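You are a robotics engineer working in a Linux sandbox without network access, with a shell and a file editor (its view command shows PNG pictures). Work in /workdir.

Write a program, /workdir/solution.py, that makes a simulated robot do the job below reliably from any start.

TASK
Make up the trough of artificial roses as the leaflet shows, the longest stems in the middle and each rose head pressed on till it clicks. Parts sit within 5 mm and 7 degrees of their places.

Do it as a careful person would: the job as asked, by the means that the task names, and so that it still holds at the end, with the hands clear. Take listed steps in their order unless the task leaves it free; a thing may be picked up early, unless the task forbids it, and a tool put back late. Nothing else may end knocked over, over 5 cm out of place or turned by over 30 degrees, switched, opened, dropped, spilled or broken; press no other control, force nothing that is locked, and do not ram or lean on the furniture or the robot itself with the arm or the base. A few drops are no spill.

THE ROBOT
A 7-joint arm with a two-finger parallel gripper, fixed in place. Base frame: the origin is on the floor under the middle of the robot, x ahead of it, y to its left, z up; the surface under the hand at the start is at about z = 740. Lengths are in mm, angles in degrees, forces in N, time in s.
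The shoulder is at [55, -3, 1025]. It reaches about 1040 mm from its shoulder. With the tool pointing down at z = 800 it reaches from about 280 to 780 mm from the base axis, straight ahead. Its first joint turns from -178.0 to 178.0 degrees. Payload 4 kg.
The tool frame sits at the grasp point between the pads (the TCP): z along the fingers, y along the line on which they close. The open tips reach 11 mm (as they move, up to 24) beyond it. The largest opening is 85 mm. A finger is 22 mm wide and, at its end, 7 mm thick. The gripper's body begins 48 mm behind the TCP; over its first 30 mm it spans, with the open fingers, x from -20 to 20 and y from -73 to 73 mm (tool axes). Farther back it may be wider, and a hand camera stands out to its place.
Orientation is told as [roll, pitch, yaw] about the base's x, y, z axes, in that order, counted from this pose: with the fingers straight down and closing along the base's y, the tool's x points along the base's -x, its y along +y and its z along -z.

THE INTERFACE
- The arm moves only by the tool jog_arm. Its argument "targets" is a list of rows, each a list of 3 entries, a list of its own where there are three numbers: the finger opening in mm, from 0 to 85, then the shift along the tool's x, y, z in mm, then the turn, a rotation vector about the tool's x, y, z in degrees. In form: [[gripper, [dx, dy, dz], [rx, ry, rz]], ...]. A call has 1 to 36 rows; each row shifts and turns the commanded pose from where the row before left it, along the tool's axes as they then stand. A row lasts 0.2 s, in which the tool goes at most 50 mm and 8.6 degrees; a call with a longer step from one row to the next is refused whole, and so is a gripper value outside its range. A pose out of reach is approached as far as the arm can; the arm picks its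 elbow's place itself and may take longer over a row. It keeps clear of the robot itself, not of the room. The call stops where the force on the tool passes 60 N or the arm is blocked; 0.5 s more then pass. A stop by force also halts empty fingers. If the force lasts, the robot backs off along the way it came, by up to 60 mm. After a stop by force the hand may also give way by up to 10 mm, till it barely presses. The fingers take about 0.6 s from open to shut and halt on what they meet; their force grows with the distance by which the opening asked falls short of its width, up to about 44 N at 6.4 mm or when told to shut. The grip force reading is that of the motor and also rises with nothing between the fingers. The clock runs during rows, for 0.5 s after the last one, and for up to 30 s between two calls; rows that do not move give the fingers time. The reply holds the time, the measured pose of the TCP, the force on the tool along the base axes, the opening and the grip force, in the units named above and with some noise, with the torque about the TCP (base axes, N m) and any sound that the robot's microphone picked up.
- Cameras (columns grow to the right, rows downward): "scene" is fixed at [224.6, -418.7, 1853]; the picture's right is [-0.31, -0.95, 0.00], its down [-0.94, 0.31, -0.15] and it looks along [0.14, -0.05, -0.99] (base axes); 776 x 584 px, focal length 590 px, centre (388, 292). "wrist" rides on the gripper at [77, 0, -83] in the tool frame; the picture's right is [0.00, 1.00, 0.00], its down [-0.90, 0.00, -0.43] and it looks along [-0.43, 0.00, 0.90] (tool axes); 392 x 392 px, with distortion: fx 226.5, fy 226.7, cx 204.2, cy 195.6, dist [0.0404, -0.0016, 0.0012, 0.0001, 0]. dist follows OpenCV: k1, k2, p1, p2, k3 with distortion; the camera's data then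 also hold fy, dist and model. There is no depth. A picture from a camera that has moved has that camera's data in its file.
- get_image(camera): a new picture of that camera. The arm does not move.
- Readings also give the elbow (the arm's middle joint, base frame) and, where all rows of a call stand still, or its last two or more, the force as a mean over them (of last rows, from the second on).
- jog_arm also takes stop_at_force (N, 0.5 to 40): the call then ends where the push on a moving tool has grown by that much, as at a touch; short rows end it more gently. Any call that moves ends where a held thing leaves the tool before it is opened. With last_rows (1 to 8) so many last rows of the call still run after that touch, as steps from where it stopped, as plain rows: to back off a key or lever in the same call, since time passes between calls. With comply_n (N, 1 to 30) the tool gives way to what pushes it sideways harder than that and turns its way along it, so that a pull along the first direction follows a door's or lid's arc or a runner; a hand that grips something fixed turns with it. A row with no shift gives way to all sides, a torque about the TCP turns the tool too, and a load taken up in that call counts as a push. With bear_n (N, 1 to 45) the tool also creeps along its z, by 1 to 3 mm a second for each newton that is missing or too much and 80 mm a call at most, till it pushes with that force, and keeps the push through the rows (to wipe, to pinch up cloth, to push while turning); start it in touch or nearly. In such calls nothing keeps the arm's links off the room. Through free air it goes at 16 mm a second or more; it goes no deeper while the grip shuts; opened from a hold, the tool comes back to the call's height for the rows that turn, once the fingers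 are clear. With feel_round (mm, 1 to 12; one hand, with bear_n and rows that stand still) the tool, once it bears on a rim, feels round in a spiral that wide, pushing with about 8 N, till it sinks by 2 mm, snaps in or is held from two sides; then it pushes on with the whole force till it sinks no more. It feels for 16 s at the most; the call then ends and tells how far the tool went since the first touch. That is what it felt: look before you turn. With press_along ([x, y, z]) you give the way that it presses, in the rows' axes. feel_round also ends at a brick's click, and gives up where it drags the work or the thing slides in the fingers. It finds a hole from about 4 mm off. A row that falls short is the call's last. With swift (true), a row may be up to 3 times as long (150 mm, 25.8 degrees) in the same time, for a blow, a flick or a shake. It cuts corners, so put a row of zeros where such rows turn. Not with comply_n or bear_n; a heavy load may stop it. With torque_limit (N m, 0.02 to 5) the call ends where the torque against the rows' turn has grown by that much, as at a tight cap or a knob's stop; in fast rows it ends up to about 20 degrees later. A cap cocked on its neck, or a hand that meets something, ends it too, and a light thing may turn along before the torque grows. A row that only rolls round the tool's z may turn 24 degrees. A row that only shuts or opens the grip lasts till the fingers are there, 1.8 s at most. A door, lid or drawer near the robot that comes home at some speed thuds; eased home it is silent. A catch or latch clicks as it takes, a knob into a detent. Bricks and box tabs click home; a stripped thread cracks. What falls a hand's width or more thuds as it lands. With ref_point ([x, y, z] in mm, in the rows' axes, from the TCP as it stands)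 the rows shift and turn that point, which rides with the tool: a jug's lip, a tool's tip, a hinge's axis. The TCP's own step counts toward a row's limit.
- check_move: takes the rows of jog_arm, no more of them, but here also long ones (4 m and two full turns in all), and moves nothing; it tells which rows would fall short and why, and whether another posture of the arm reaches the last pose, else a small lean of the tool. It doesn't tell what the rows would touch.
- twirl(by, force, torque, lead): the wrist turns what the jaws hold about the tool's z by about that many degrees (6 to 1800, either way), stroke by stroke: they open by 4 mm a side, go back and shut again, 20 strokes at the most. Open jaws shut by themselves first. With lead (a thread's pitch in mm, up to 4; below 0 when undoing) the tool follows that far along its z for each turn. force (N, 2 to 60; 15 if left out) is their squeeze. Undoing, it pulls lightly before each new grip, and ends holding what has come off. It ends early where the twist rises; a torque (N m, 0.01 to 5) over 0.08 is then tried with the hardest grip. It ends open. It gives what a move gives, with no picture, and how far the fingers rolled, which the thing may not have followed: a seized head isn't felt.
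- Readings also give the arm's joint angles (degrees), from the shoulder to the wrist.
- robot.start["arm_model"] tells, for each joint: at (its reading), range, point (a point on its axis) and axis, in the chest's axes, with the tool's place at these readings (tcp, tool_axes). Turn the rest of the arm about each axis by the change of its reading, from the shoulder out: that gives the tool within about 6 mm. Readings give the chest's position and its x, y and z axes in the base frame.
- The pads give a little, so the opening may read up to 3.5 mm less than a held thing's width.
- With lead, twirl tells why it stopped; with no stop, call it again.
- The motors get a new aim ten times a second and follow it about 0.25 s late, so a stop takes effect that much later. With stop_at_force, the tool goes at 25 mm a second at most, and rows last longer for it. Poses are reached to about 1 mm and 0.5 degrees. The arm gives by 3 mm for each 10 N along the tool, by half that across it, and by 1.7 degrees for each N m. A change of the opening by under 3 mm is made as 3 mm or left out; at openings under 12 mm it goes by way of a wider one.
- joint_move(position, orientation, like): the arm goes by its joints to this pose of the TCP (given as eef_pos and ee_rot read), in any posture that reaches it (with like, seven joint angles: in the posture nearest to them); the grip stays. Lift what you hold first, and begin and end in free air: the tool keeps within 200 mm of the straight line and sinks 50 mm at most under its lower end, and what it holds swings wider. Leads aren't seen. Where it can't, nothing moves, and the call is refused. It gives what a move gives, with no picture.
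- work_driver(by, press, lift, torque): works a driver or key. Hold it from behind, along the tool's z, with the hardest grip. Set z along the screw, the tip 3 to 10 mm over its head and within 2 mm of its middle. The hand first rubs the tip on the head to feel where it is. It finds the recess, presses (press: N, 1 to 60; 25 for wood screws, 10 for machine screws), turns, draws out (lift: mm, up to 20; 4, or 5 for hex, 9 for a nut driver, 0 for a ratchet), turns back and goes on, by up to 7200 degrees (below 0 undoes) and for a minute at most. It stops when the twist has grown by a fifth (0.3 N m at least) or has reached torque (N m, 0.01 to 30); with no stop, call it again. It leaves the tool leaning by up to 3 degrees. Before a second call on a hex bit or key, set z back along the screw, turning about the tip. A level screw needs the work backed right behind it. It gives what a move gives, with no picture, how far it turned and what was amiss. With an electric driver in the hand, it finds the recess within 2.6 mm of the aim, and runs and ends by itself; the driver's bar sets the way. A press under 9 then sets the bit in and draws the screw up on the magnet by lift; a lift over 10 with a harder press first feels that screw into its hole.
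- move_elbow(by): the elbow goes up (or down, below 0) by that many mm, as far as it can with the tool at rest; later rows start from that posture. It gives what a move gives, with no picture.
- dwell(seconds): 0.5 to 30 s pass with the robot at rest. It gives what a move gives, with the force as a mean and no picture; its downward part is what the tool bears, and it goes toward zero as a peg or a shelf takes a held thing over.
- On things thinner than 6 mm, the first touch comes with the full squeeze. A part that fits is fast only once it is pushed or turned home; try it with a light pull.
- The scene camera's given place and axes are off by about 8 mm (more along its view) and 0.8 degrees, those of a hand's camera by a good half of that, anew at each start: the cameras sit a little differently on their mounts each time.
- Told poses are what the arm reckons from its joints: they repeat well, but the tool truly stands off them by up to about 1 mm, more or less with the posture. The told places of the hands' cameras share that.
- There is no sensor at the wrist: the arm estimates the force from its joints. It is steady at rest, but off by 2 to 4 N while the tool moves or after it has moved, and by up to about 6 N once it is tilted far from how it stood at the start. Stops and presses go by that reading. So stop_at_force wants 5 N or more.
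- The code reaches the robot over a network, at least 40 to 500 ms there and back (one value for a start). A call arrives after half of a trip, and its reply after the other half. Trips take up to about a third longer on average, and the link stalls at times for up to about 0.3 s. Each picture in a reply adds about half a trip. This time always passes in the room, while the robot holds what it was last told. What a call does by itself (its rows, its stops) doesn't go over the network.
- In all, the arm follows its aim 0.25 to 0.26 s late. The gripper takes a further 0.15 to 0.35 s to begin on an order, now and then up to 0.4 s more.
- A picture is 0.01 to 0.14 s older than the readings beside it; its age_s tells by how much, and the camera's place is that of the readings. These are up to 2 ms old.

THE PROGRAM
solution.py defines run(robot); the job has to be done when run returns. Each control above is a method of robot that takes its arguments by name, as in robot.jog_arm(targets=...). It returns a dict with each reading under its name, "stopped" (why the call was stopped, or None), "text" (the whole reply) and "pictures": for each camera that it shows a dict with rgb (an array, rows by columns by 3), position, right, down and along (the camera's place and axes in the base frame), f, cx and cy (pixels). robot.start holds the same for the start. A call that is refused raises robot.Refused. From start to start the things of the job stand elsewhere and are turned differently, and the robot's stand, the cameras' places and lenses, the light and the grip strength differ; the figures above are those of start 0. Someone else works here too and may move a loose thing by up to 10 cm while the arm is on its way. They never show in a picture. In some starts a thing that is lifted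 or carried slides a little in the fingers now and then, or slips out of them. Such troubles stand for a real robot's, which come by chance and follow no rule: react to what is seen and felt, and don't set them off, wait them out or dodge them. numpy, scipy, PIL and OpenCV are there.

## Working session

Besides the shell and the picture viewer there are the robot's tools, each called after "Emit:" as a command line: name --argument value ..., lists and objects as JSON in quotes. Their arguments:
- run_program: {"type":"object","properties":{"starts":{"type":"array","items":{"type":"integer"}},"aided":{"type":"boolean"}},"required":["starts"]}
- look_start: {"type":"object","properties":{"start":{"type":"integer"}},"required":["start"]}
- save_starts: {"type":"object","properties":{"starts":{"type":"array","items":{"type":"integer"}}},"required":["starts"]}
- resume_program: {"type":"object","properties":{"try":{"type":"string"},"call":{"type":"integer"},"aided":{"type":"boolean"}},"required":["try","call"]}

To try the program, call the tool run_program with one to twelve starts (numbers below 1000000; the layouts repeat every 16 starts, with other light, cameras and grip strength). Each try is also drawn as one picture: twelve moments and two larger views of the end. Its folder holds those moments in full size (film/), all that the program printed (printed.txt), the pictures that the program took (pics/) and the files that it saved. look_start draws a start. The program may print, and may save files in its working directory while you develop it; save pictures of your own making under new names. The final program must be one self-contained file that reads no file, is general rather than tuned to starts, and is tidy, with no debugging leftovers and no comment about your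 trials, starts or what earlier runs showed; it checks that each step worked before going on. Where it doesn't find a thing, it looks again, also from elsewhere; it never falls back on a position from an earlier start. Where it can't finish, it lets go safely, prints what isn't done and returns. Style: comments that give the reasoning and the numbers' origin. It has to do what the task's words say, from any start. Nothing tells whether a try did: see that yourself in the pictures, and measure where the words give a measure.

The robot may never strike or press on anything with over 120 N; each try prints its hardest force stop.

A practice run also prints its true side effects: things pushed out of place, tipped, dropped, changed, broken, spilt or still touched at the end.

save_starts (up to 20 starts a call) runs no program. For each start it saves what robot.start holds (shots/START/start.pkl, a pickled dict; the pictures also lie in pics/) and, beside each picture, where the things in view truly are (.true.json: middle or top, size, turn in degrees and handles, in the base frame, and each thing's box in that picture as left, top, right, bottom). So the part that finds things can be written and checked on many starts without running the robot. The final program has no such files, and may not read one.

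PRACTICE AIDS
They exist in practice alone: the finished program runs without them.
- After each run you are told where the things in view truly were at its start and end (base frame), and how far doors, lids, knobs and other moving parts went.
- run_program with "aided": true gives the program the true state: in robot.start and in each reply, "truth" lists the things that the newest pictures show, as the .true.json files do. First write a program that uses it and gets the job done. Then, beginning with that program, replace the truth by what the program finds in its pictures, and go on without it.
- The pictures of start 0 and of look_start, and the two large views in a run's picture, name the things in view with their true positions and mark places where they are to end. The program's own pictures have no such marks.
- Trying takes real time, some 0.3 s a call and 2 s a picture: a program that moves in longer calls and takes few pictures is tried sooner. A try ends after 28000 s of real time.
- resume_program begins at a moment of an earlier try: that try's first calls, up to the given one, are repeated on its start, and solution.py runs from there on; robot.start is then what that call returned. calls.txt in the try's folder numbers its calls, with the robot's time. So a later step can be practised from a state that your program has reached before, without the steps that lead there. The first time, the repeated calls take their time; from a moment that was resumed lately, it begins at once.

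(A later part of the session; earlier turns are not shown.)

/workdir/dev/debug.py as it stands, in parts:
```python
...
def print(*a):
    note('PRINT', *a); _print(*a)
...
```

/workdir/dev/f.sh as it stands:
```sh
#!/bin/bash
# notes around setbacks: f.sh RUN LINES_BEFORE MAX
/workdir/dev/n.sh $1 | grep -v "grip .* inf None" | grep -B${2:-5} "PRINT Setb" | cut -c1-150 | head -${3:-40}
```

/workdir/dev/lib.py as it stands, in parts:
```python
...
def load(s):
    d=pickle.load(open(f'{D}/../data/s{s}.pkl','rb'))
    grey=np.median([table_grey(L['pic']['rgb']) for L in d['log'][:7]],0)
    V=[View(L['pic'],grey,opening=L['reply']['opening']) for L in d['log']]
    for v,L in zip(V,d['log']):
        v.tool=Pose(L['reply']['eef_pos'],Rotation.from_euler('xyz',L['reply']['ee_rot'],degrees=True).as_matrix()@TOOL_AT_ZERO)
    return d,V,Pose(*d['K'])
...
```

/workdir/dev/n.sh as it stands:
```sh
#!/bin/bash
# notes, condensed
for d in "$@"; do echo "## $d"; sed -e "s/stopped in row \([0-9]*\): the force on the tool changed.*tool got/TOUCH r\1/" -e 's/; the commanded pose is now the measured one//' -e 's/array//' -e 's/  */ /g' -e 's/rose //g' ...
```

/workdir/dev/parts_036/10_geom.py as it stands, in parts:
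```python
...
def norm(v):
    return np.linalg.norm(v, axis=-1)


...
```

Emit:
run_program --starts '[136,137,133,138]' --aided true

```text
start 136: the program ran to its end; ended at 1400 s after 903 calls; force stops 0; side effects: none; picture: runs/037_start136/film.png
truly, at the start (base frame, mm): moss block middle [409.0, -344.0, 774.0], turned -150.0 degrees; moss block middle [447.0, -582.0, 774.0], turned -135.0 degrees; short stem middle [530.0, -113.0, 815.0], turned -135.0 degrees; medium stem middle [585.0, -167.0, 831.0], turned -135.0 degrees; long stem middle [717.0, -339.0, 764.0], turned 69.0 degrees; long stem middle [532.0, -219.0, 846.0], turned -135.0 degrees; medium stem middle [693.0, -235.0, 767.0], turned -20.0 degrees; short stem middle [477.0, -166.0, 815.0], turned -135.0 degrees; yellow rose head middle [219.0, -530.0, 787.0], turned -135.0 degrees; pink rose head middle [223.0, -640.0, 787.0], turned -135.0 degrees; white rose head middle [163.0, -474.0, 787.0], turned -135.0 degrees; white rose head middle [166.0, -583.0, 787.0], turned -135.0 degrees; pink rose head middle [109.0, -527.0, 787.0], turned -135.0 degrees; yellow rose head middle [276.0, -587.0, 787.0], turned -135.0 degrees
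truly, at the end (base frame, mm): moss block middle [505.0, -395.0, 782.0], turned 45.0 degrees; moss block middle [394.0, -504.0, 782.0], turned -135.0 degrees; short stem middle [539.0, -356.0, 835.0], turned 45.0 degrees; medium stem middle [508.0, -392.0, 850.0], turned -57.0 degrees; long stem middle [426.0, -466.0, 865.0], turned 78.0 degrees; long stem middle [467.0, -435.0, 865.0], turned 170.0 degrees; medium stem middle [398.0, -503.0, 850.0], turned -65.0 degrees; short stem middle [355.0, -538.0, 835.0], turned 41.0 degrees; yellow rose head middle [542.0, -358.0, 910.0], turned 14.0 degrees; pink rose head middle [395.0, -504.0, 940.0], turned -90.0 degrees; white rose head middle [430.0, -466.0, 970.0], turned 133.0 degrees; white rose head middle [468.0, -431.0, 970.0], turned -90.0 degrees; pink rose head middle [505.0, -395.0, 940.0], turned -105.0 degrees; yellow rose head middle [358.0, -540.0, 910.0], turned -135.0 degrees; flower trough middle [449.0, -450.0, 772.0], turned -135.0 degrees; flower kit board middle [414.0, -414.0, 758.0], turned -135.0 degrees
Setback: the head does not go onto its stem.
The trough is made up.
pics 208 calls 903 cpu 105 wall 1701 clock 1400.2

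start 137: the program ran to its end; ended at 1131 s after 768 calls; force stops 0; side effects: none; picture: runs/037_start137/film.png
truly, at the start (base frame, mm): moss block middle [262.0, -520.0, 774.0], turned -142.0 degrees; moss block middle [501.0, -605.0, 772.0], turned -8.0 degrees; short stem middle [495.0, -140.0, 756.0], turned 45.0 degrees; medium stem middle [515.0, -237.0, 831.0], turned -135.0 degrees; long stem middle [519.0, -349.0, 845.0], turned -135.0 degrees; long stem middle [462.0, -290.0, 846.0], turned -135.0 degrees; medium stem middle [571.0, -294.0, 831.0], turned -135.0 degrees; short stem middle [406.0, -236.0, 815.0], turned -135.0 degrees; yellow rose head middle [148.0, -601.0, 787.0], turned -135.0 degrees; pink rose head middle [152.0, -711.0, 787.0], turned -135.0 degrees; white rose head middle [92.0, -544.0, 787.0], turned -135.0 degrees; white rose head middle [95.0, -654.0, 787.0], turned -135.0 degrees; pink rose head middle [39.0, -598.0, 787.0], turned -135.0 degrees; yellow rose head middle [205.0, -658.0, 787.0], turned -135.0 degrees; flower kit board middle [343.0, -484.0, 758.0], turned -135.0 degrees; flower trough middle [380.0, -521.0, 772.0], turned -135.0 degrees
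truly, at the end (base frame, mm): moss block middle [432.0, -467.0, 782.0], turned 45.0 degrees; moss block middle [323.0, -577.0, 782.0], turned -135.0 degrees; short stem middle [289.0, -611.0, 835.0], turned -31.0 degrees; medium stem middle [326.0, -576.0, 850.0], turned -75.0 degrees; long stem middle [357.0, -538.0, 865.0], turned 61.0 degrees; long stem middle [396.0, -506.0, 866.0], turned 174.0 degrees; medium stem middle [436.0, -468.0, 850.0], turned -97.0 degrees; short stem middle [473.0, -429.0, 835.0], turned -71.0 degrees; yellow rose head middle [288.0, -614.0, 910.0], turned -45.0 degrees; pink rose head middle [433.0, -468.0, 940.0], turned -47.0 degrees; white rose head middle [360.0, -540.0, 970.0], turned -90.0 degrees; white rose head middle [396.0, -499.0, 970.0], turned -105.0 degrees; pink rose head middle [322.0, -577.0, 940.0], turned -90.0 degrees; yellow rose head middle [469.0, -430.0, 910.0], turned -90.0 degrees; flower trough middle [379.0, -522.0, 772.0], turned -135.0 degrees; flower kit board middle [343.0, -484.0, 758.0], turned -135.0 degrees
The trough is made up.
pics 168 calls 768 cpu 79 wall 1436 clock 1131.0

start 133: the program ran to its end; ended at 1437 s after 741 calls; force stops 0; side effects: none; picture: runs/037_start133/film.png
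truly, at the start (base frame, mm): moss block middle [286.0, -416.0, 774.0], turned -146.0 degrees; moss block middle [377.0, -653.0, 774.0], turned -135.0 degrees; short stem middle [546.0, -131.0, 751.0], turned -42.0 degrees; medium stem middle [445.0, -111.0, 758.0], turned 160.0 degrees; long stem middle [519.0, -349.0, 845.0], turned -135.0 degrees; long stem middle [463.0, -292.0, 846.0], turned -135.0 degrees; medium stem middle [594.0, -337.0, 767.0], turned -117.0 degrees; short stem middle [372.0, -279.0, 765.0], turned -104.0 degrees; yellow rose head middle [148.0, -601.0, 787.0], turned -135.0 degrees; pink rose head middle [152.0, -711.0, 787.0], turned -135.0 degrees; white rose head middle [92.0, -544.0, 787.0], turned -135.0 degrees; white rose head middle [95.0, -654.0, 787.0], turned -135.0 degrees; pink rose head middle [39.0, -598.0, 787.0], turned -135.0 degrees; yellow rose head middle [205.0, -658.0, 787.0], turned -135.0 degrees; flower kit board middle [343.0, -484.0, 758.0], turned -135.0 degrees; flower trough middle [380.0, -521.0, 772.0], turned -135.0 degrees
truly, at the end (base frame, mm): moss block middle [434.0, -467.0, 782.0], turned 45.0 degrees; moss block middle [323.0, -576.0, 782.0], turned -135.0 degrees; short stem middle [472.0, -434.0, 835.0], turned -152.0 degrees; medium stem middle [430.0, -466.0, 850.0], turned 81.0 degrees; long stem middle [394.0, -500.0, 865.0], turned 39.0 degrees; long stem middle [356.0, -536.0, 865.0], turned 49.0 degrees; medium stem middle [327.0, -574.0, 850.0], turned -62.0 degrees; short stem middle [291.0, -610.0, 835.0], turned -42.0 degrees; yellow rose head middle [290.0, -614.0, 910.0], turned -76.0 degrees; pink rose head middle [433.0, -467.0, 940.0], turned -60.0 degrees; white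 rose head middle [359.0, -537.0, 970.0], turned -90.0 degrees; white rose head middle [397.0, -503.0, 970.0], turned -105.0 degrees; pink rose head middle [324.0, -575.0, 940.0], turned -105.0 degrees; yellow rose head middle [470.0, -431.0, 910.0], turned -135.0 degrees; flower trough middle [379.0, -521.0, 772.0], turned -135.0 degrees; flower kit board middle [343.0, -484.0, 758.0], turned -135.0 degrees
truly, parts that move: pedal bin lid turns from 0 (shut) to 94 (open) degrees: -0 at the start, -0 to -0 on the way, -0 at the end
The trough is made up.
pics 156 calls 741 cpu 55 wall 1630 clock 1435.7

start 138: the program ran to its end; ended at 1249 s after 673 calls; force stops 0; side effects: none; picture: runs/037_start138/film.png
truly, at the start (base frame, mm): moss block middle [432.0, -5.0, 774.0], turned -96.0 degrees; moss block middle [628.0, -195.0, 774.0], turned -90.0 degrees; short stem middle [354.0, 195.0, 815.0], turned -90.0 degrees; medium stem middle [432.0, 196.0, 831.0], turned -90.0 degrees; long stem middle [633.0, 169.0, 764.0], turned 111.0 degrees; long stem middle [431.0, 122.0, 846.0], turned -90.0 degrees; medium stem middle [512.0, 196.0, 831.0], turned -90.0 degrees; short stem middle [354.0, 120.0, 815.0], turned -90.0 degrees; yellow rose head middle [430.0, -320.0, 787.0], turned -90.0 degrees; pink rose head middle [510.0, -395.0, 787.0], turned -90.0 degrees; white rose head middle [350.0, -320.0, 787.0], turned -90.0 degrees; white rose head middle [430.0, -395.0, 787.0], turned -90.0 degrees; pink rose head middle [350.0, -395.0, 787.0], turned -90.0 degrees; yellow rose head middle [510.0, -320.0, 787.0], turned -90.0 degrees; flower trough middle [537.0, -100.0, 772.0], turned -90.0 degrees; flower kit board middle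 [485.0, -100.0, 758.0], turned -90.0 degrees
truly, at the end (base frame, mm): moss block middle [536.0, -178.0, 782.0], turned -90.0 degrees; moss block middle [536.0, -24.0, 782.0], turned -90.0 degrees; short stem middle [534.0, -225.0, 835.0], turned 29.0 degrees; medium stem middle [539.0, -178.0, 850.0], turned -93.0 degrees; long stem middle [532.0, -128.0, 865.0], turned 124.0 degrees; long stem middle [536.0, -79.0, 865.0], turned 171.0 degrees; medium stem middle [534.0, -20.0, 850.0], turned 31.0 degrees; short stem middle [534.0, 31.0, 835.0], turned 29.0 degrees; yellow rose head middle [536.0, -229.0, 910.0], turned -45.0 degrees; pink rose head middle [536.0, -23.0, 940.0], turned -60.0 degrees; white rose head middle [535.0, -126.0, 970.0], turned 0.0 degrees; white rose head middle [537.0, -75.0, 970.0], turned -30.0 degrees; pink rose head middle [535.0, -178.0, 940.0], turned -60.0 degrees; yellow rose head middle [536.0, 28.0, 910.0], turned -90.0 degrees; flower trough middle [536.0, -101.0, 772.0], turned -90.0 degrees; flower kit board middle [485.0, -100.0, 758.0], turned -90.0 degrees
The trough is made up.
pics 153 calls 673 cpu 49 wall 1441 clock 1247.7
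```

```bash
cd /workdir && for s in 136 137 133 138; do grep shows runs/037_start$s/notes.txt | tail -6 | awk '{printf "%s %s; ", $3,$4}'; echo; done; dev/n.sh 037_start137 | tail -42 | cut -c1-170; echo; dev/f.sh 037_start136 48 56
```

```text
yellow 1.0; yellow 1.0; pink 1.0; pink 1.0; white 1.0; white 1.0; 
yellow 1.0; yellow 1.0; pink 1.0; pink 1.0; white 1.0; white 1.0; 
yellow 0.98; yellow 0.99; pink 1.0; pink 1.0; white 1.0; white 1.0; 
yellow 1.0; yellow 1.0; pink 1.0; pink 1.0; white 1.0; white 1.0; 
[633|p138] gauge 88 white head err[ 0.1 0.7 -1. ] t0.2/1 q0.92 tip moved [0. 0. 0.] [-0. -0. 0.]
[633|p138] measure 89 [137, 138] trough err[ 0.5 0.4 -1.2] t0.0/0 q0.78 moved 0.8
[633|p138] lean 3 [137, 138] +0 long stem err[ 4.5 -1.6 -0.7] t0.3/0 off [-1.2 -0.2] []
[637|p139] jog_arm TOUCH r8 [2. 1. 1.] [363.4, -539.6, 985.0] 42.5 []
[637|p139] lower left 6.5 force [2.5 1. 1.3]
[641|p139] jog_arm None [ 2. 0. 18.] [364.2, -541.1, 983.2] 42.5 ['heard: snap']
[647|p140] shows white 1.0
[647|p140] bloom [140] white head err[ 0.3 0.7 -2.2] t0.0/0 True
[647|p140] ===== set_plumb 0 clock 932.2
[653|p142] measure 90 [141, 142] trough err[ 0.5 0.1 -1.7] t0.0/0 q0.60 moved 0.6
[660|p144] measure 91 [141, 142, 143, 144] trough err[ 0.6 -0. -2.2] t0.0/0 q0.56 moved 0.5
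[660|p144] lean 0 [] +4 short stem err[-3.3 -1.3 -1.7] t0.7/0 off [-0.7 1.4] [[-0.2, -0.5]]
[660|p144] ===== set_plumb 1 clock 952.4
[667|p146] measure 92 [145, 146] trough err[-0. 0.2 -2.1] t0.0/0 q0.68 moved 0.7
[667|p146] lean 1 [] +2 medium stem err[-3.4 0.4 -1.6] t0.5/0 off [-1.2 -1.2] [[1.0, 0.1]]
[667|p146] ===== set_plumb 2 clock 966.6
[671|p148] measure 93 [147, 148] trough err[-0.5 0.5 -2.1] t0.0/0 q0.90 moved 0.6
[671|p148] lean 2 [] +2 long stem err[ 0.4 4.1 -2.6] t1.1/2 off [-0.2 2.9] [[-0.7, 1.0]]
[671|p148] ===== set_plumb 3 clock 974.7
[681|p150] measure 94 [149, 150] trough err[ 0.1 0.2 -2.1] t0.0/0 q0.83 moved 0.7
[681|p150] lean 3 [] +2 long stem err[ 4.5 -1.5 -1.6] t0.4/0 off [ 1.4 -0.2] [[-1.1, -0.4]]
[681|p150] ===== set_plumb 4 clock 990.5
[691|p152] measure 95 [151, 152] trough err[-0.3 -0.2 -2.1] t0.0/0 q0.98 moved 0.5
[691|p152] lean 4 [] +2 medium stem err[-3.4 -0.2 -1.6] t1.2/1 off [2.9 1.7] [[-0.2, -0.7]]
[711|p155] measure 96 [154, 155] trough err[-0.6 -0.4 -2. ] t0.0/0 q0.92 moved 0.4
[711|p155] lean 4 [] +2 medium stem err[-2.7 -0.7 -1.5] t1.3/1 off [0.4 3.5] [[-0.4, -0.3]]
[728|p158] measure 97 [157, 158] trough err[-0.5 -0.1 -1.8] t0.0/0 q0.88 moved 0.4
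[728|p158] lean 4 [] +2 medium stem err[-3.3 -1.3 -1.3] t1.1/0 off [-3.4 0.1] [[1.0, -0.0]]
[728|p158] ===== set_plumb 5 clock 1066.3
[734|p160] measure 98 [159, 160] trough err[ 0.1 0.8 -1.7] t0.0/0 q0.86 moved 1.1
[734|p160] lean 5 [] +2 short stem err[-1. -2.6 -1.2] t1.6/0 off [-3.1 -1.9] [[1.8, 0.6]]
[748|p163] measure 99 [162, 163] trough err[ 0.4 1. -1.7] t0.0/0 q0.89 moved 0.4
[748|p163] lean 5 [] +2 short stem err[-0.9 -2.1 -1.2] t1.9/0 off [-3.4 -2.3] [[1.9, 0.5]]
[765|p166] measure 100 [165, 166] trough err[-0.3 0.9 -1.5] t0.0/0 q0.90 moved 0.8
[765|p166] lean 5 [] +2 short stem err[-0.8 -2.3 -1. ] t1.2/0 off [-0.7 -2.6] [[0.1, 0.8]]
[768|p167] shows yellow 1.0
[768|p167] shows yellow 1.0
[768|p167] shows pink 1.0
[768|p167] shows pink 1.0
[768|p167] shows white 1.0
[768|p167] shows white 1.0
[768|p167] PRINT The trough is made up.

[598|p132] grip white head 0.0 (([ 2., 0., 37.]), 25) (62,) 0.0s
[604|p134] measure 75 [133, 134] white head err[ 0.4 -0.6 0.2] t0.0/0 q0.95 moved 5.4
[604|p134] grip white head 0.0 (([ 2., 0., 37.]), 25) (62,) 0.0s
[610|p135] measure 76 [133, 134, 135, 135, 135] white head err[ 0.5 -0.4 0.2] t0.0/0 q0.95 moved 0.2
[621|p136] gauge 77 white head err[ 0.5 -0.3 -0.6] t0.1/1 q0.82 tip moved [-0. -0.2 0.1] [ 0.1 -0. -0. ]
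[623|p137] gauge 78 white head err[ 0.4 -0. -0.3] t0.3/1 q0.91 tip moved [-0. 0. -0.] [-0. -0. 0.]
[623|p137] measure 79 [136, 137] trough err[0.4 0.3 0.5] t0.0/0 q0.78 moved 0.3
[623|p137] lean 2 [136, 137] +0 long stem err[1.3 4.4 1. ] t1.7/2 off [-3.8 -3.6] []
[628|p138] jog_arm TOUCH r8 [0. 2. 2.] [465.3, -434.4, 985.4] 42.5 []
[628|p138] lower left 5.3 force [0. 1.8 1.6]
[632|p138] jog_arm None [-3. 2. 19.] [470.2, -430.9, 983.5] 42.5 ['heard: snap']
[638|p139] shows white 1.0
[638|p139] bloom [139] white head err[-0.1 -0.2 -0.5] t0.0/0 True
[638|p139] ===== press_head 3 clock 968.7
[638|p139] grip white head 0.0 (([ 2., 0., 37.]), 25) (62,) 0.0s
[650|p141] measure 80 [140, 141] white head err[-0.4 -0.1 0.2] t0.0/0 q1.00 moved 0.7
[650|p141] grip white head 0.0 (([ 2., 0., 37.]), 25) (62,) 0.0s
[658|p142] measure 81 [140, 141, 142, 142, 142] white head err[-0.4 -0. 0.2] t0.0/0 q1.00 moved 0.0
[665|p143] gauge 82 white head err[ 0.4 0.2 -0.4] t0.3/1 q0.92 tip moved [-0.2 -0.3 -0.3] [ 0.1 -0. -0. ]
[667|p144] gauge 83 white head err[ 0. 0.1 -0.3] t0.1/1 q0.82 tip moved [0.1 0.1 0.2] [-0. 0. 0.]
[667|p144] measure 84 [143, 144] trough err[ 0.6 -0.1 0.5] t0.0/0 q0.91 moved 0.4
[667|p144] lean 3 [143, 144] +0 long stem err[ 3.5 -1.1 1.1] t0.3/0 off [1.7 0.9] []
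[671|p145] jog_arm TOUCH r7 [1. 2. 2.] [435.0, -466.9, 990.8] 42.5 []
[671|p145] lower left 10.8 force [0.9 1.5 1.5]
[674|p146] gauge 85 white head err[0.8 0.2 0.3] t0.1/0 q0.82 tip moved [2.3 0.2 4.5] [-0.1 0. 0. ]
[676|p147] gauge 86 white head err[0.8 0.1 0.4] t0.3/0 q0.82 tip moved [-0. 0. -0.] [-0. 0. 0.]
[676|p147] measure 87 [146, 147] trough err[0.4 0.3 0.4] t0.0/0 q0.92 moved 0.4
[676|p147] lean 3 [146, 147] +0 long stem err[ 4. -0.2 1. ] t0.4/0 off [ 1.8 -0.1] []
[680|p148] jog_arm TOUCH r6 [-0. 1. 0.] [436.0, -465.3, 998.7] 42.5 []
[680|p148] lower left 13.8 force [-0.3 0.8 0.4]
[683|p149] gauge 88 white head err[1. 0.3 0.8] t0.6/1 q0.91 tip moved [ 2.6 0.1 -1.5] [-0. -0. 0.]
[685|p150] gauge 89 white head err[-0.1 -0.1 0. ] t0.1/0 q0.82 tip moved [ 0.1 -0.1 0.2] [ 0. 0. -0.]
[685|p150] measure 90 [149, 150] trough err[0.1 0.4 0.4] t0.0/0 q0.84 moved 0.2
[685|p150] lean 3 [149, 150] +0 long stem err[ 3.9 -0.3 0.9] t0.4/0 off [1.9 0. ] []
[689|p151] jog_arm TOUCH r5 [-2. 1. 2.] [432.5, -469.8, 999.5] 42.5 []
[689|p151] lower left 14.6 force [-2.3 0.7 1.7]
[692|p152] gauge 91 white head err[ 0.4 0.7 -0.2] t0.6/1 q0.82 tip moved [-2.8 -0.1 1.1] [ 0. 0. -0.]
[694|p153] gauge 92 white head err[0.5 0.1 0.7] t0.2/0 q0.91 tip moved [0.1 0.1 0.2] [-0. 0. 0.]
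[694|p153] measure 93 [152, 153] trough err[0.5 0.2 0.3] t0.0/0 q0.89 moved 0.4
[694|p153] lean 3 [152, 153] +0 long stem err[ 3.6 -0.4 0.9] t0.3/0 off [ 2.1 -0. ] []
[698|p154] jog_arm TOUCH r5 [0. 1. 1.] [438.1, -464.5, 999.6] 42.5 []
[698|p154] lower left 14.8 force [0.4 0.9 1.1]
[701|p155] gauge 94 white head err[-0.1 -0.1 0.5] t0.2/0 q0.91 tip moved [ 4.5 -0. -2.1] [ 0. 0. -0.]
[703|p156] gauge 95 white head err[0.4 0.8 0.1] t0.2/0 q0.82 tip moved [-0.1 -0. -0.2] [ 0. -0. -0.]
[703|p156] measure 96 [155, 156] trough err[ 0.4 -0.1 0.3] t0.0/0 q0.92 moved 0.3
[703|p156] lean 3 [155, 156] +0 long stem err[ 3.5 -0.1 0.9] t0.2/0 off [1.9 0.6] []
[707|p157] jog_arm TOUCH r5 [ 0. -0. 0.] [431.9, -470.6, 999.5] 42.5 []
[707|p157] lower left 14.9 force [ 0.1 -0.2 0.5]
[708|p157] PRINT Setback: the head does not go onto its stem.
```

```bash
cd /workdir && cat dev/lean.py; ls runs | sed 's/_.*//' | sort | uniq -c | tail -12
```

```text
"""offsets of seated heads from the plumb line of their holes, over time (aided runs)"""
import pickle,numpy as np,sys
for f in sys.argv[1:]:
    d=pickle.load(open(f'/workdir/runs/{f}/log.pkl','rb')); blocks={}; hist={}; tr0=None
    for c,n,tr,r in d['track']:
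        for t in tr or []:
            if 'trough' in t['name']: tr0=t
        if not tr0: continue
        a=np.radians(tr0['yaw']); U=np.array([np.cos(a),np.sin(a)]); W=np.array([-U[1],U[0]])
        uv=lambda t:np.array([np.subtract(t['centre'],tr0['centre'])[:2]@U,np.subtract(t['centre'],tr0['centre'])[:2]@W])
        for t in tr or []:
            if 'moss' in t['name'] and abs(t['centre'][2]-782)<1.5: blocks[int(uv(t)[0]>0)]=uv(t)
        for t in tr or []:
            if 'head' in t['name'] and min(abs(t['centre'][2]-z) for z in (910,940,970))<0.6 and len(blocks)==2:
                H=[blocks[b]+(x,0) for b in (0,1) for x in (-51,0,51)]; k=int(np.argmin([np.linalg.norm(uv(t)-h) for h in H])); o=uv(t)-H[k]
                if np.linalg.norm(o)<12:
                    h=hist.setdefault(k,[]); held=r['grip_force'] is not None and r['grip_force']>15
                    if not h or np.linalg.norm(o-h[-1][1])>1.7 or held!=h[-1][2] and r['grip_force'] is not None: h.append((c,o,held))
    print(f[-2:],'final',[round(float(np.linalg.norm(h[-1][1])),1) for k,h in sorted(hist.items())],*[f"\n   {k}: "+' '.join(f"{c}{'H'*held}({o[0]:.0f},{o[1]:.0f})" for c,o,held in h[-5:]) for k,h in sorted(hist.items()) if np.linalg.norm(h[-1][1])>2.9])
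      1 026
      1 027
      1 028
      1 029
     12 030
     12 031
     12 032
     12 033
      6 034
      3 035
     12 036
      4 037
```

```bash
cd /workdir && python3 dev/lean.py $(ls runs | grep -E '^(030|031|032|037)') 2>&1 | cut -c1-150
```

```text
00 final [0.9, 0.0, 0.9, 1.9, 0.0, 3.6] 
   5: 575(-2,-3) 592H(-2,-3) 607(-2,-3) 626H(-2,-3) 641(-1,-4)
01 final [0.1, 1.4, 1.9, 5.7, 4.1, 3.1] 
   3: 686(-3,4) 718(1,-1) 719(4,-5) 734(4,3) 757(6,0) 
   4: 651(0,0) 670H(0,0) 685(1,1) 757(2,4) 770(2,-4) 
   5: 639H(1,1) 657(1,1) 674H(1,1) 690(1,1) 836(1,-3)
02 final [0.9, 0.0, 0.9, 0.9, 1.0, 0.9]
03 final [0.1, 0.0, 4.5, 1.9, 1.0, 0.1] 
   2: 469(1,-1) 487H(1,-0) 504(1,-0) 534(-0,-3) 536(-2,-4)
04 final [0.9, 1.0, 0.9, 0.9, 0.0, 1.3]
05 final []
06 final []
07 final [0.9, 1.0, 0.9, 2.2, 0.0, 0.1]
08 final [0.9, 0.0, 0.9, 1.4, 1.4, 0.9]
09 final [1.3, 0.0, 0.9, 0.9, 3.2, 2.8] 
   4: 495H(-1,-1) 496H(-2,-2) 512(-1,-3) 527H(-1,-3) 541(-1,-3)
10 final [0.9, 0.0, 0.1, 0.1, 1.4, 0.1]
11 final [1.3, 1.4, 1.9, 0.1, 3.2, 0.9] 
   4: 460H(1,-3) 476(1,-4) 495H(1,-4) 505H(-1,-3) 506(-1,-3)
05 final [0.9, 0.0, 0.9, 1.3, 0.0, 0.9]
06 final [1.4, 1.0, 1.0, 1.0, 0.0, 1.0]
12 final [0.9, 1.0, 0.9, 0.9, 0.0, 1.3]
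13 final [1.4, 0.0, 0.9, 0.1, 1.0, 1.3]
14 final [0.1, 0.0, 1.3, 1.5, 1.0, 0.9]
15 final [0.9, 1.0, 0.9, 2.7, 1.0, 0.9]
16 final [1.9, 0.0, 0.1, 0.1, 0.0, 1.3]
17 final [0.9, 0.0, 0.1, 1.3, 3.6, 0.1] 
   4: 551H(0,0) 567(0,0) 585H(0,0) 600(-1,3) 641(1,-4)
18 final [0.9, 1.0, 2.2, 1.3, 0.0, 2.2]
20 final []
21 final [2.2, 1.0, 1.0, 0.1]
25 final [0.9, 1.0, 0.9, 0.9, 1.0, 0.9]
11 final [1.3, 0.0, 0.9, 1.3, 1.4, 0.1]
19 final [0.9, 1.4, 0.1, 0.1, 0.0, 0.9]
20 final [0.9, 1.0, 2.2, 0.9, 1.4, 0.9]
21 final [0.9, 0.0, 1.3, 1.9, 4.5, 0.9] 
   4: 516(-2,-4) 541H(-1,-4) 556(-2,-5) 583H(-2,-5) 599(-1,-4)
22 final [1.0, 0.0, 0.0, 1.4, 1.4, 1.0]
23 final [1.3, 1.0, 0.1, 0.9, 0.0, 1.3]
24 final [0.9, 1.4, 0.9, 0.9, 1.4, 0.9]
26 final [1.3, 0.0, 0.9, 0.1, 1.0, 0.9]
27 final [0.1, 1.0, 0.9, 0.9, 1.0, 0.9]
28 final [1.3, 1.0, 2.2, 0.9, 1.0, 0.1]
29 final [0.1, 1.0, 1.3, 3.1, 0.0, 3.2] 
   3: 719(-4,-3) 773(-1,3) 792(-3,-1) 793(-1,-1) 831(-3,-1) 
   5: 675H(3,1) 690(3,1) 709H(3,1) 724(4,-0) 831(-2,-3)
30 final []
33 final [0.1, 1.0, 0.9, 2.9, 1.4, 3.6] 
   3: 670(-1,0) 671(0,1) 730(-2,-2) 731(-1,1) 732(-2,-2) 
   5: 611H(2,-4) 627(2,-4) 655H(2,-4) 670(1,-4) 730(-1,4)
36 final [1.3, 0.0, 0.9, 1.3, 1.0, 0.1]
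37 final [1.3, 1.4, 4.1, 1.9, 1.0, 1.4] 
   2: 598H(-2,1) 602(-3,-3) 628H(-3,-3) 643(-3,-3)
38 final [1.0, 1.0, 1.0, 1.4, 1.0, 0.0]
```

```bash
cd /workdir && cat > dev/wob.py <<'EOF'
"""time series of a seated head's offset from plumb (aided runs)"""
import pickle,numpy as np,sys
f=sys.argv[1]; ks=[int(k) for k in sys.argv[2:]]
d=pickle.load(open(f'/workdir/runs/{f}/log.pkl','rb')); blocks={}; hist={}; tr0=None; clock=0
for c,n,tr,r in d['track']:
    clock=r['clock'] or clock
    for t in tr or []:
        if 'trough' in t['name']: tr0=t
    if not tr0: continue
    a=np.radians(tr0['yaw']); U=np.array([np.cos(a),np.sin(a)]); W=np.array([-U[1],U[0]])
    uv=lambda t:np.array([np.subtract(t['centre'],tr0['centre'])[:2]@U,np.subtract(t['centre'],tr0['centre'])[:2]@W])
    for t in tr or []:
        if 'moss' in t['name'] and abs(t['centre'][2]-782)<1.5: blocks[int(uv(t)[0]>0)]=uv(t)
    for t in tr or []:
        if 'head' in t['name'] and min(abs(t['centre'][2]-z) for z in (910,940,970))<0.6 and len(blocks)==2:
            H=[blocks[b]+(x,0) for b in (0,1) for x in (-51,0,51)]; k=int(np.argmin([np.linalg.norm(uv(t)-h) for h in H])); o=uv(t)-H[k]
            h=hist.setdefault(k,[])
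            if np.linalg.norm(o)<12 and n=='get_image': h.append((c,clock,o,t['yaw']))
for k in ks:
    print(f,k,' '.join(f"{c}@{cl:.0f}({o[0]:.0f},{o[1]:.0f})y{y:.0f}" for c,cl,o,y in hist[k]))
EOF
python3 dev/wob.py 037_start137 4 5; python3 dev/wob.py 030_start101 3 4; python3 dev/wob.py 037_start133 3 5;  python3 dev/wob.py 032_start121 4; dev/n.sh 032_start121 | grep -A22 "set_plumb 3" | grep -E "lean|=====" | cut -c1-140
```

```text
037_start137 4 556@802(-1,2)y-90 561@808(-1,2)y-90 570@826(-1,2)y-90 574@830(-1,2)y-90 581@841(-1,4)y-90 583@842(-1,4)y-90 585@844(-1,4)y-90 590@849(-1,3)y-90 592@852(-1,3)y-90 594@854(-1,3)y-90 607@872(-1,3)y-90 611@878(-1,3)y-90 618@891(-1,3)y-90 625@902(-1,3)y-90 631@912(-1,3)y-90 633@913(-1,3)y-90 635@915(-1,3)y-90 647@932(-4,2)y-90 650@936(-4,2)y-90 653@940(-4,2)y-90 658@951(-4,2)y-90 660@952(-4,2)y-90 662@957(-4,2)y-90 667@967(-4,2)y-90 669@970(-4,2)y-90 671@975(-4,2)y-90 673@976(-4,2)y-90 681@990(-4,2)y-90 684@994(-4,2)y-90 691@1006(-4,2)y-90 695@1014(-4,2)y-90 705@1031(-3,-1)y-90 711@1043(-3,-1)y-90 718@1053(-3,-1)y-90 725@1062(1,-1)y-90 728@1066(1,-1)y-90 730@1068(1,-1)y-90 734@1073(1,-1)y-90 738@1078(1,-1)y-90 746@1089(1,-1)y-90 748@1093(1,-1)y-90 753@1102(1,-1)y-90 761@1114(1,-1)y-90 765@1123(1,-1)y-90 768@1131(1,-1)y-90
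037_start137 5 472@684(-0,1)y-45 476@689(-0,1)y-45 484@702(-0,1)y-45 489@708(-0,1)y-45 497@722(-0,1)y-45 499@724(-0,1)y-45 501@726(-0,1)y-45 513@742(-0,1)y-45 517@747(-0,1)y-45 519@751(-0,1)y-45 523@756(-0,1)y-45 531@768(-0,1)y-45 533@770(-0,1)y-45 535@773(-0,1)y-45 540@778(-0,1)y-45 542@781(-0,1)y-45 544@786(-0,1)y-45 556@802(1,1)y-45 561@808(1,1)y-45 570@826(1,1)y-45 574@830(1,1)y-45 581@841(1,1)y-45 583@842(1,1)y-45 585@844(1,1)y-45 590@849(1,1)y-45 592@852(1,1)y-45 594@854(1,1)y-45 607@872(-0,1)y-45 611@878(-0,1)y-45 618@891(-0,1)y-45 625@902(-0,1)y-45 631@912(1,1)y-45 633@913(1,1)y-45 635@915(1,1)y-45 647@932(-0,1)y-45 650@936(-0,1)y-45 653@940(-0,1)y-45 658@951(-0,1)y-45 660@952(-0,1)y-45 662@957(-0,1)y-45 667@967(-0,1)y-45 669@970(-0,1)y-45 671@975(-0,1)y-45 673@976(-0,1)y-45 681@990(-0,1)y-45 684@994(-0,1)y-45 691@1006(-0,1)y-45 695@1014(-0,1)y-45 705@1031(-0,1)y-45 711@1043(-0,1)y-45 718@1053(-0,1)y-45 725@1062(-0,1)y-45 728@1066(-0,1)y-45 730@1068(-0,1)y-45 734@1073(-0,1)y-45 738@1078(-0,1)y-45 746@1089(-0,1)y-45 748@1093(-0,1)y-45 753@1102(-0,1)y-45 761@1114(-0,1)y-45 765@1123(-0,1)y-45 768@1131(-0,1)y-45
030_start101 3 689@1357(-3,4)y-90 691@1362(-3,4)y-90 695@1372(-3,4)y-90 697@1376(-3,4)y-90 701@1386(-3,4)y-90 703@1389(-3,4)y-90 707@1400(-3,4)y-90 709@1403(-3,4)y-90 713@1415(-3,4)y-90 717@1424(-3,4)y-90 725@1439(4,-5)y-91 728@1445(4,-5)y-91 732@1458(4,-5)y-91 739@1473(4,3)y-91 744@1485(4,3)y-91 747@1489(4,3)y-91 751@1500(4,3)y-91 755@1513(4,3)y-91 762@1526(6,0)y-91 764@1532(6,0)y-91 768@1547(6,0)y-91 778@1565(6,0)y-91 784@1580(6,0)y-91 789@1591(6,0)y-91 791@1593(6,0)y-91 793@1596(6,0)y-91 795@1598(6,0)y-91 797@1600(6,0)y-91 800@1604(6,0)y-91 802@1606(6,0)y-91 804@1608(6,0)y-91 809@1616(6,0)y-91 811@1618(6,0)y-91 813@1620(6,0)y-91 816@1646(6,0)y-91 820@1656(6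,0)y-91 822@1658(6,0)y-91 826@1669(6,0)y-91 829@1678(6,0)y-91 831@1684(6,0)y-91 834@1692(6,0)y-91 842@1706(6,0)y-91 846@1718(6,0)y-91
030_start101 4 619@1218(0,1)y-135 622@1224(0,1)y-135 626@1237(0,1)y-135 629@1242(0,1)y-135 638@1258(0,0)y-135 640@1260(0,0)y-135 643@1265(0,0)y-135 656@1288(0,0)y-135 658@1292(0,0)y-135 662@1305(0,0)y-135 667@1317(0,0)y-135 673@1329(0,0)y-135 675@1332(0,0)y-135 677@1335(0,0)y-135 689@1357(1,1)y-134 691@1362(1,1)y-134 695@1372(1,1)y-134 697@1376(1,1)y-134 701@1386(1,1)y-134 703@1389(1,1)y-134 707@1400(1,1)y-134 709@1403(1,1)y-134 713@1415(1,1)y-134 717@1424(1,1)y-134 725@1439(1,1)y-134 728@1445(1,1)y-134 732@1458(1,1)y-134 739@1473(1,1)y-134 744@1485(1,1)y-134 747@1489(1,1)y-134 751@1500(1,1)y-134 755@1513(1,1)y-134 762@1526(2,4)y-135 764@1532(2,4)y-135 768@1547(2,4)y-135 778@1565(2,-4)y-135 784@1580(2,-4)y-135 789@1591(2,-4)y-135 791@1593(2,-4)y-135 793@1596(2,-4)y-135 795@1598(2,-4)y-135 797@1600(2,-4)y-135 800@1604(2,-4)y-135 802@1606(2,-4)y-135 804@1608(2,-4)y-135 809@1616(2,-4)y-135 811@1618(2,-4)y-135 813@1620(2,-4)y-135 816@1646(2,-4)y-135 820@1656(2,-4)y-135 822@1658(2,-4)y-135 826@1669(2,-4)y-135 829@1678(2,-4)y-135 831@1684(2,-4)y-135 834@1692(2,-4)y-135 842@1706(2,-4)y-135 846@1718(2,-4)y-135
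037_start133 3 675@1300(0,1)y-90 680@1310(0,1)y-90 685@1323(0,1)y-90 687@1326(0,1)y-90 693@1339(0,1)y-90 696@1343(0,1)y-90 701@1354(0,1)y-90 703@1357(0,1)y-90 708@1368(0,1)y-90 710@1371(0,1)y-90 714@1382(0,1)y-90 716@1384(0,1)y-90 721@1396(0,1)y-90 728@1409(0,1)y-90 736@1425(-2,-2)y-90 738@1429(-2,-2)y-90 741@1436(-2,-2)y-90
037_start133 5 514@994(1,1)y-75 518@1000(1,1)y-75 527@1017(1,1)y-75 532@1025(1,1)y-75 539@1040(1,2)y-75 541@1043(1,2)y-75 543@1045(1,2)y-75 556@1070(1,2)y-75 561@1078(1,2)y-75 563@1082(1,2)y-75 568@1093(1,2)y-75 575@1106(1,2)y-75 577@1110(1,2)y-75 579@1113(1,2)y-75 591@1135(2,-4)y-75 594@1140(2,-4)y-75 601@1158(2,-4)y-75 608@1172(2,-4)y-75 615@1186(2,-4)y-75 617@1188(2,-4)y-75 619@1192(2,-4)y-75 631@1214(2,-4)y-75 636@1222(2,-4)y-75 645@1241(2,-4)y-75 652@1256(2,-4)y-75 658@1268(2,-4)y-75 660@1272(2,-4)y-75 662@1276(2,-4)y-75 675@1300(1,-4)y-76 680@1310(1,-4)y-76 685@1323(1,-4)y-76 687@1326(1,-4)y-76 693@1339(1,-4)y-76 696@1343(1,-4)y-76 701@1354(1,-4)y-76 703@1357(1,-4)y-76 708@1368(1,-4)y-76 710@1371(1,-4)y-76 714@1382(1,-4)y-76 716@1384(1,-4)y-76 721@1396(1,-4)y-76 728@1409(1,-4)y-76 736@1425(-1,4)y-76 738@1429(-1,4)y-76 741@1436(-1,4)y-76
032_start121 4 521@934(-1,-4)y-120 524@939(-1,-4)y-120 531@955(-1,-4)y-120 538@970(-1,-4)y-120 544@982(-1,-4)y-120 546@984(-1,-4)y-120 548@986(-1,-4)y-120 561@1010(-2,-5)y-120 566@1018(-2,-5)y-120 573@1036(-2,-5)y-120 580@1051(-2,-5)y-120 587@1065(-2,-5)y-120 589@1067(-2,-5)y-120 591@1070(-2,-5)y-120 604@1093(-1,-4)y-120 607@1098(-1,-4)y-120 610@1103(-1,-4)y-120 615@1116(-1,-4)y-120 618@1119(-1,-4)y-120 621@1122(-1,-4)y-120 629@1138(-1,-4)y-120 632@1142(-1,-4)y-120 637@1153(-1,-4)y-120 639@1156(-1,-4)y-120 644@1168(-1,-4)y-120 646@1171(-1,-4)y-120 650@1182(-1,-4)y-120 652@1184(-1,-4)y-120 657@1196(-1,-4)y-120
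[637|p140] ===== set_plumb 3 clock 1153.4
[644|p142] lean 3 [] +2 long stem err[1.3 4.9 1.5] t0.3/0 off [-0.4 -0.9] [[-0.8, 0.0]]
[644|p142] ===== set_plumb 4 clock 1168.5
[650|p144] lean 4 [] +2 medium stem err[-2.9 -0.5 1.4] t1.4/2 off [-1.7 2.5] [[-0.9, -0.4]]
[650|p144] ===== set_plumb 5 clock 1181.6
[657|p146] lean 5 [] +2 short stem err[-1.4 -1.3 1.4] t1.5/0 off [-0.4 -3.2] [[-0.5, 0.1]]
```

```bash
cd /workdir && sed -n '/^class Stem/,/    def find(cls/p' dev/parts/50_things.py | sed -n 1,125p; echo ...; sed -n '/^class Head/,$p' dev/parts/50_things.py | sed -n 1,130p
```

```text
class Stem:
    """Its pose is its foot, with z along it and x toward one of the three leaves."""

    NAMES = {125: "short stem", 155: "medium stem", 185: "long stem"}
    RADIUS, PIN = 3.5, 10                       # the pin on top is 10 long and 4.4 thick
    WIDTH, OPENINGS = 7, (34, 22)
    BLUR, PIVOTS = 1, (0,)
    LOOK = (270, (35, 48, 60))

    def __init__(self, pose, length):
        self.pose, self.length, self.screens = pose, length, []
        self.name, self.planted = self.NAMES[length], False

    @property
    def top(self):
        return self.pose((0, 0, self.length))

    @staticmethod
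    def rib(radius, spin):
        """A point on a leaf's middle rib: they leave the shaft 52 above the foot and end 23 out."""
        return radius * heading(spin) + (50 + 1.52 * radius) * UP

    def shapes(self):
        leaves = [Rod(self.pose(self.rib(8, a)), self.pose(self.rib(19, a)), 7) for a in (0, 120, 240)]
        return [Rod(self.pose((0, 0, self.RADIUS)), self.top - 2 * self.pose.z, self.RADIUS)] + leaves

    def balls(self):
        shaft = [(0, 0, z, self.RADIUS) for z in np.arange(self.RADIUS, self.length - 2, 7)]
        return np.array(shaft + [(*self.rib(r, a), 7) for r in (8, 13, 18) for a in (0, 120, 240)])

    def edges(self, view, reach):
        """Both sides of the bare shaft, and its two ends, where no other green lies behind them."""
        sight = unit(self.pose.local(view.pose.p) - self.length / 2 * UP)
        side = unit(np.cross(sight, UP))
        ahead = np.cross(side, sight)
        shoulder = self.length - self.PIN
        sizes = [(z, self.RADIUS) for z in np.r_[5:49:4, 90:shoulder - 1:4]]
        if self.planted:                        # then only its upper end shows, but from close by
            sizes = [(z, self.RADIUS) for z in range(86, shoulder, 2)] + [(shoulder + z, 2.2) for z in range(3, 9)]
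        rows = [[z * UP + s * radius * side, UP, s * side] for z, radius in sizes for s in (-1, 1)]
        rows += [[2.7 * (UP - ahead), side, -ahead], [(self.length - 2.4) * UP + 2 * ahead, side, ahead]] * 3
        outline = np.moveaxis(np.array(rows), 1, 0)
        points = self.pose(outline[0])
        here, normal = view.normals(points, outline[1] @ self.pose.R.T, outline[2] @ self.pose.R.T)
        bare = ~view.at(view.mask("green"), here + (reach + 2) * normal, True)
        bare &= ~hidden(points, view.pose.p, view.screens + self.screens + self.shapes()[1:])
        return [Edges(view, self.pose, view.greenness, outline[:, bare], reach, 0.006)]

    @classmethod
    def along(cls, witnesses, line, hole_floor):
        """The stem that best explains the pictures along the z of the pose line, and its score in mm.

        The shaft counts by its length where it is seen, and against where it is not. The leaves
        tell which end is the foot. An upright stem has its foot hidden, at hole_floor(place).
        """
        heights, spins = np.arange(-240, 241, 2.0), np.arange(0, 120, 8)
        blade = np.array([cls.rib(r, 0) + w * half * EY for r, half in ((6, 6), (10, 9), (14, 9), (18, 6), (22, 1))
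                          for w in (-1, 0, 1)])
        blades = np.array([np.vstack([blade @ turn(UP, spin + a).T for a in (0, 120, 240)]) for spin in spins])
        places = line(heights[:, None] * UP)
        shaft = np.r_[0, np.cumsum(2 * witnesses.presence(places) - 0.2)]
        guesses = []
        for way, length in itertools.product((1, -1), cls.NAMES):
            scores = way * (shaft[np.clip(np.arange(len(heights)) + way * (length // 2), 0, len(heights))] - shaft[:-1])
            if abs(line.z[2]) > 0.9:
                scores -= 500 * ((way * line.z[2] < 0) | (np.abs(places[:, 2] - hole_floor(line.p)) > 2))
            guesses += [(scores[k], line.nudged((0, 0, heights[k], 90 - 90 * way, 0, 0)), length)
                        for k in np.argsort(-scores)[:12]]
        best = (None, -np.inf)
        for score, pose, length in guesses:
            if score > max(guess[0] for guess in guesses) - 40:
                leaves = 80 * witnesses.support(pose(blades)).mean(axis=1) - 40
                if score + leaves.max() > best[1]:
                    best = (cls(pose @ Pose(R=turn(UP, spins[leaves.argmax()])), length), score + leaves.max())
        if abs(line.z[2]) > 0.9:
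            best[0].pose.p[2] = hole_floor(line.p)
        return best

    def landmarks(self):
        return self.pose([(0, 0, z) for z in (40, 100, self.length - 5)])

    def tips(self):
        return self.pose([(x, y, 0) for x, y in ((-6, 0), (6, 0), (0, -6), (0, 6))])

    def grips(self):
        """Grips on the bare shaft over the leaves, and their costs."""
        if self.pose.z[2] > 0.9:
            # A slight lean lets the camera see the foot past the leaves.
            return [(grip_at((0, 0, self.length - 14), spin, lean), abs(lean - 15))
                    for spin in range(0, 360, 15) for lean in (0, 15, 30)]
        # A lying stem is met halfway: the tool leans as much now as it will when the stem stands.
        grips = [(grip, cost + 0.6 * abs(angle(grip.z, -UP) - 45))
                 for grip, cost in grips_across(self, np.arange(self.length - 14, 95, -10),
                                                (32, 45, 58, 70), (13, 9, 5))]
        # The foot has to show in the picture, which reaches 41 degrees from its middle.
        return [(grip, cost) for grip, cost in grips if angle(-(grip @ NOMINAL_MOUNT).p, (grip @ NOMINAL_MOUNT).z) < 36]

    def holds(self):
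        """Grips that do for shifting it: under the leaves too."""
        heights = np.r_[24, 37, np.arange(self.length - 14, 95, -20)]
        return either_way(self, grips_across(self, heights, (55, 72, 90, 108, 125), (13, 9, 5)))

    def lying(self):
        """Its axes when it lies on two leaves and an end: the foot, or for a long stem the heavier top."""
        upper = max((heading(a) for a in (0, 120, 240)), key=lambda leaf: self.pose.R[2] @ leaf)
        z = unit(level(self.pose.z)) + (-0.11 if self.length > 160 else 0.15) * UP
        return axes(z, UP) @ axes(UP, upper).T

    def refine(self, views, reaches=(6, 4, 3, 2, 2)):
        """Fits it to the pictures; an upright one keeps its height, which its hole gives."""
        return fit(self, views, reaches, (8, 8, 0.3 if self.pose.z[2] > 0.9 else 8, 6, 6, 0.001))

    def refine_lean(self, views, hole):
        """Fits one that stands in the hole with that bottom.

        A slight jolt swings it by its 2 degrees of play, so every lean is tried first: at the right
        one, the shaft is greener than what lies beside it.
        """
        pivot = Pose(hole + Block.HOLE_DEPTH / 2 * UP)
        ways = unit(grid(*[np.radians(np.arange(-2.75, 2.8, 0.25))] * 2, [1]).reshape(-1, 3))
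        heights = np.arange(90, self.length - 2, 2)[:, None]
        radii = np.where(heights < self.length - self.PIN, self.RADIUS, 2.2)
        shafts, scores = pivot.p + ways[:, None] * (heights - Block.HOLE_DEPTH / 2), 0
        for view in views:
            sides = np.multiply.outer((-1, 1), unit(np.cross(hole - view.pose.p, UP)))[:, None, None]
...
class Head:
    """A rose head. Its pose is the mouth of its socket, with z toward the bloom."""

    HEIGHT, WIDTH, OPENINGS = 44, 44, (62, 54)
    BLUR, PIVOTS = 0.5, (0,)
    SOCKET = 11                                 # how much of a stem it takes in
    # How it may rest, by its tilt and the mouth's height over the surface: on its peg, which is 14
    # thick, or else on the calyx, on both calyx and bloom, on the bloom's side, or upside down.
    RESTS = ((0, 16), (0, 0), (57, 5.5), (90, 22), (180, 44))
    BLOOM = np.array([15 * heading(a) + z * UP for a in range(0, 360, 45) for z in (27, 36)])

    def __init__(self, pose, colour, surface):
        self.pose, self.colour, self.surface, self.screens = pose, colour, surface, []
        self.on_peg = pose.p[2] > surface + 8

    @property
    def name(self):
        return f"{self.colour} rose head"

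    @property
    def LOOK(self):
        return 230, (56, 64) if self.pose.z[2] > 0.9 else (25, 40, 55)

    def shapes(self):
        return [Drum(self.pose, 15, self.HEIGHT, self.WIDTH / 2 + 0.5), Drum(self.pose, 0, 15, 7)]

    def balls(self):
        bloom = [(*(14 * heading(a) + z * UP), 8.5) for a in range(0, 360, 30) for z in (24, 36)]
        return np.array(bloom + [(0, 0, 6, 6.5), (0, 0, 16, 9), (0, 0, 35, 9)])

    def edges(self, view, reach):
        """The outline of the green calyx and of the peg under it: both have less blue than the board."""
        sight = unit(self.pose.local(view.pose.p))
        side = unit(np.cross(sight, UP))
        # The bloom hides what lies above the line that grazes it, 21 out and 24 up.
        highest = min(10, 22 - 21 * sight[2] / max(norm(level(sight)), 0.01))
        rows = [[z * UP + s * (7 if z < 0 else 6 + 0.06 * z) * side, UP, s * side]
                for z in np.arange(-14 if self.on_peg else 1, highest, 2) for s in (-1, 1) if z != 0]
        if not self.on_peg:
            rim = [turn(UP, a) @ unit(level(sight)) * np.sign(sight[2]) for a in range(-45, 46, 15)]
            rows += [[5.3 * out + 0.8 * UP, np.cross(UP, out), out - UP] for out in rim]
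        outline = np.moveaxis(np.reshape(rows, (-1, 3, 3)), 1, 0)
        points = self.pose(outline[0])
        here, normal = view.normals(points, outline[1] @ self.pose.R.T, outline[2] @ self.pose.R.T)
        bare = ~view.at(view.mask("any" if self.on_peg else "green"), here + (reach + 3) * normal, True)
        bare &= ~hidden(points, view.pose.p, view.screens + self.screens)
        image = view.rgb[..., 1] - view.rgb[..., 2] if self.on_peg else view.greenness.clip(0)
        return [Edges(view, self.pose, image, outline[:, bare], reach, 0.006)]

    def landmarks(self):
        return self.pose([(0, 0, z - 12 * self.on_peg) for z in (0, 8, 16)])

    def tips(self):
        return self.pose([(x, y, 0) for x, y in ((-9, 0), (9, 0), (0, -9), (0, 9))])

    def search(self, views, rests):
        """Moves it by up to 20 mm and lets it rest in one of these ways, so that calyx and bloom show best."""
        calyx = grid((-3, 0, 3), (-3, 0, 3), (2, 6, 10, 14)).reshape(-1, 3)
        peg = grid((-3, 3), (-3, 3), (-4, -8, -12)).reshape(-1, 3)
        middles = level(self.pose((0, 0, 30))) + grid(*[np.arange(-20, 21, 2)] * 2, [self.surface]).reshape(-1, 1, 3)
        # From outside, white petals are as light as the table.
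        petals = [view.mask("pink") | view.mask("yellow") | (view.rgb.min(axis=2) > 0.8) for view in views]
        found, spin = [], np.degrees(np.arctan2(-self.pose.y[0], self.pose.y[1]))
        for tilt, height in rests:
            on_peg = (tilt, height) == self.RESTS[0]
            for yaw in range(0, 360, 10) if tilt % 180 else [spin]:
                R = turn(UP, yaw) @ turn(EY, tilt)
                origins = middles + height * UP - level(30 * R[:, 2])
                pose, scores = Pose(origins[len(origins) // 2, 0], R), -norm(middles - middles.mean(axis=0))[:, 0] / 3
                for view, coloured in zip(views, petals):
                    def shown(mask, points):
                        return view.at(mask, view.project(origins + points @ R.T)).sum(axis=1)

                    seen = calyx[~hidden(pose(calyx), view.pose.p, self.screens + [Drum(pose, 20, 44, 19)])]
                    side = unit(np.cross(pose.local(view.pose.p), UP))
                    beside = np.array([z * UP + s * side for z in (2, 6, 10) for s in (-9.5, 9.5)])
                    green = view.mask("green")
                    scores += 1.5 * shown(green, seen) - 0.5 * len(seen) - 6 * shown(green, beside)
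                    scores += shown(coloured, self.BLOOM) / 2 + on_peg * shown(view.mask("wood"), peg)
                found.append((scores.max(), Pose(origins[scores.argmax(), 0], R), on_peg))
        _, self.pose, self.on_peg = max(found, key=lambda entry: entry[0])

    def refine(self, views):
        """Fits it to the pictures: on its peg if it was there, or else however it may have come to rest."""
        start = self.pose
        for rests in [self.RESTS[:1], self.RESTS] if self.on_peg else [self.RESTS]:
            self.pose = start
            self.search(views, rests)
            give = (8, 8, 0.001 if self.on_peg else 1, 0.001, 0.001, 10 if abs(self.pose.z[2]) < 0.9 else 0.001)
            fit(self, views, (4, 3, 3, 2), give, Pose(self.pose((0, 0, 8))))
            green = any(view.at(view.mask("green"), view.project(self.pose((0, 0, 4)))) for view in views)
            agreed = agreement_from_two_sides(self, views, 12) if green else 0      # else it is a bare peg
            if agreed > 0.5:
                break
        return agreed

    def grips(self):
        """Grips and their costs. The lean lets the camera see the calyx under the bloom."""
        if self.pose.z[2] > 0.9:
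            return [(grip_at((0, 0, 32), spin, lean, 5), abs(lean - 25))
                    for spin in range(0, 360, 15) for lean in (18, 25)]
        return [(grip, cost + 0.5 * angle(grip.z, -UP))
                for grip, cost in grips_across(self, [32], (25, 35, 45, 55), (16, 12, 8))]

    def holds(self):
        """Grips that do for shifting it."""
        if self.pose.z[2] > 0.9:
            return [(grip_at((0, 0, 32), spin, lean, 5), lean / 3)
                    for spin in range(0, 360, 15) for lean in (0, 20, 40)]
        return either_way(self, grips_across(self, (33, 27), range(40, 141, 20), (16, 10, 5)))

    def lying(self):
        """Its axes at rest on a level top: just as it is, unless that is upside down."""
        return self.pose.R if self.pose.z[2] > -0.9 else axes(EX, UP)

    def tell_colour(self, views):
        shares = {colour: np.mean([view.at(view.mask(colour), view.project(self.pose(self.BLOOM))) for view in views])
                  for colour in ("pink", "yellow")}
        self.colour = max(shares, key=shares.get) if max(shares.values()) > 0.3 else "white"

    def shows_in(self, view):
        """From above, its colour has to hide the stem; white shows as no colour."""
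        disc = self.pose([radius * heading(a) + 28 * UP for radius in (0, 4, 8, 12) for a in range(0, 360, 15)])
        bloom = view.unmasked() & ~view.mask("any") if self.colour == "white" else view.mask(self.colour)
        return view.at(bloom, view.project(disc)).mean() > 0.8

    @classmethod
    def find(cls, points, colours, board_top):
        """Heads on their pegs, among relief points that nothing else explains: lumps that stand alone."""
        heads = []
```

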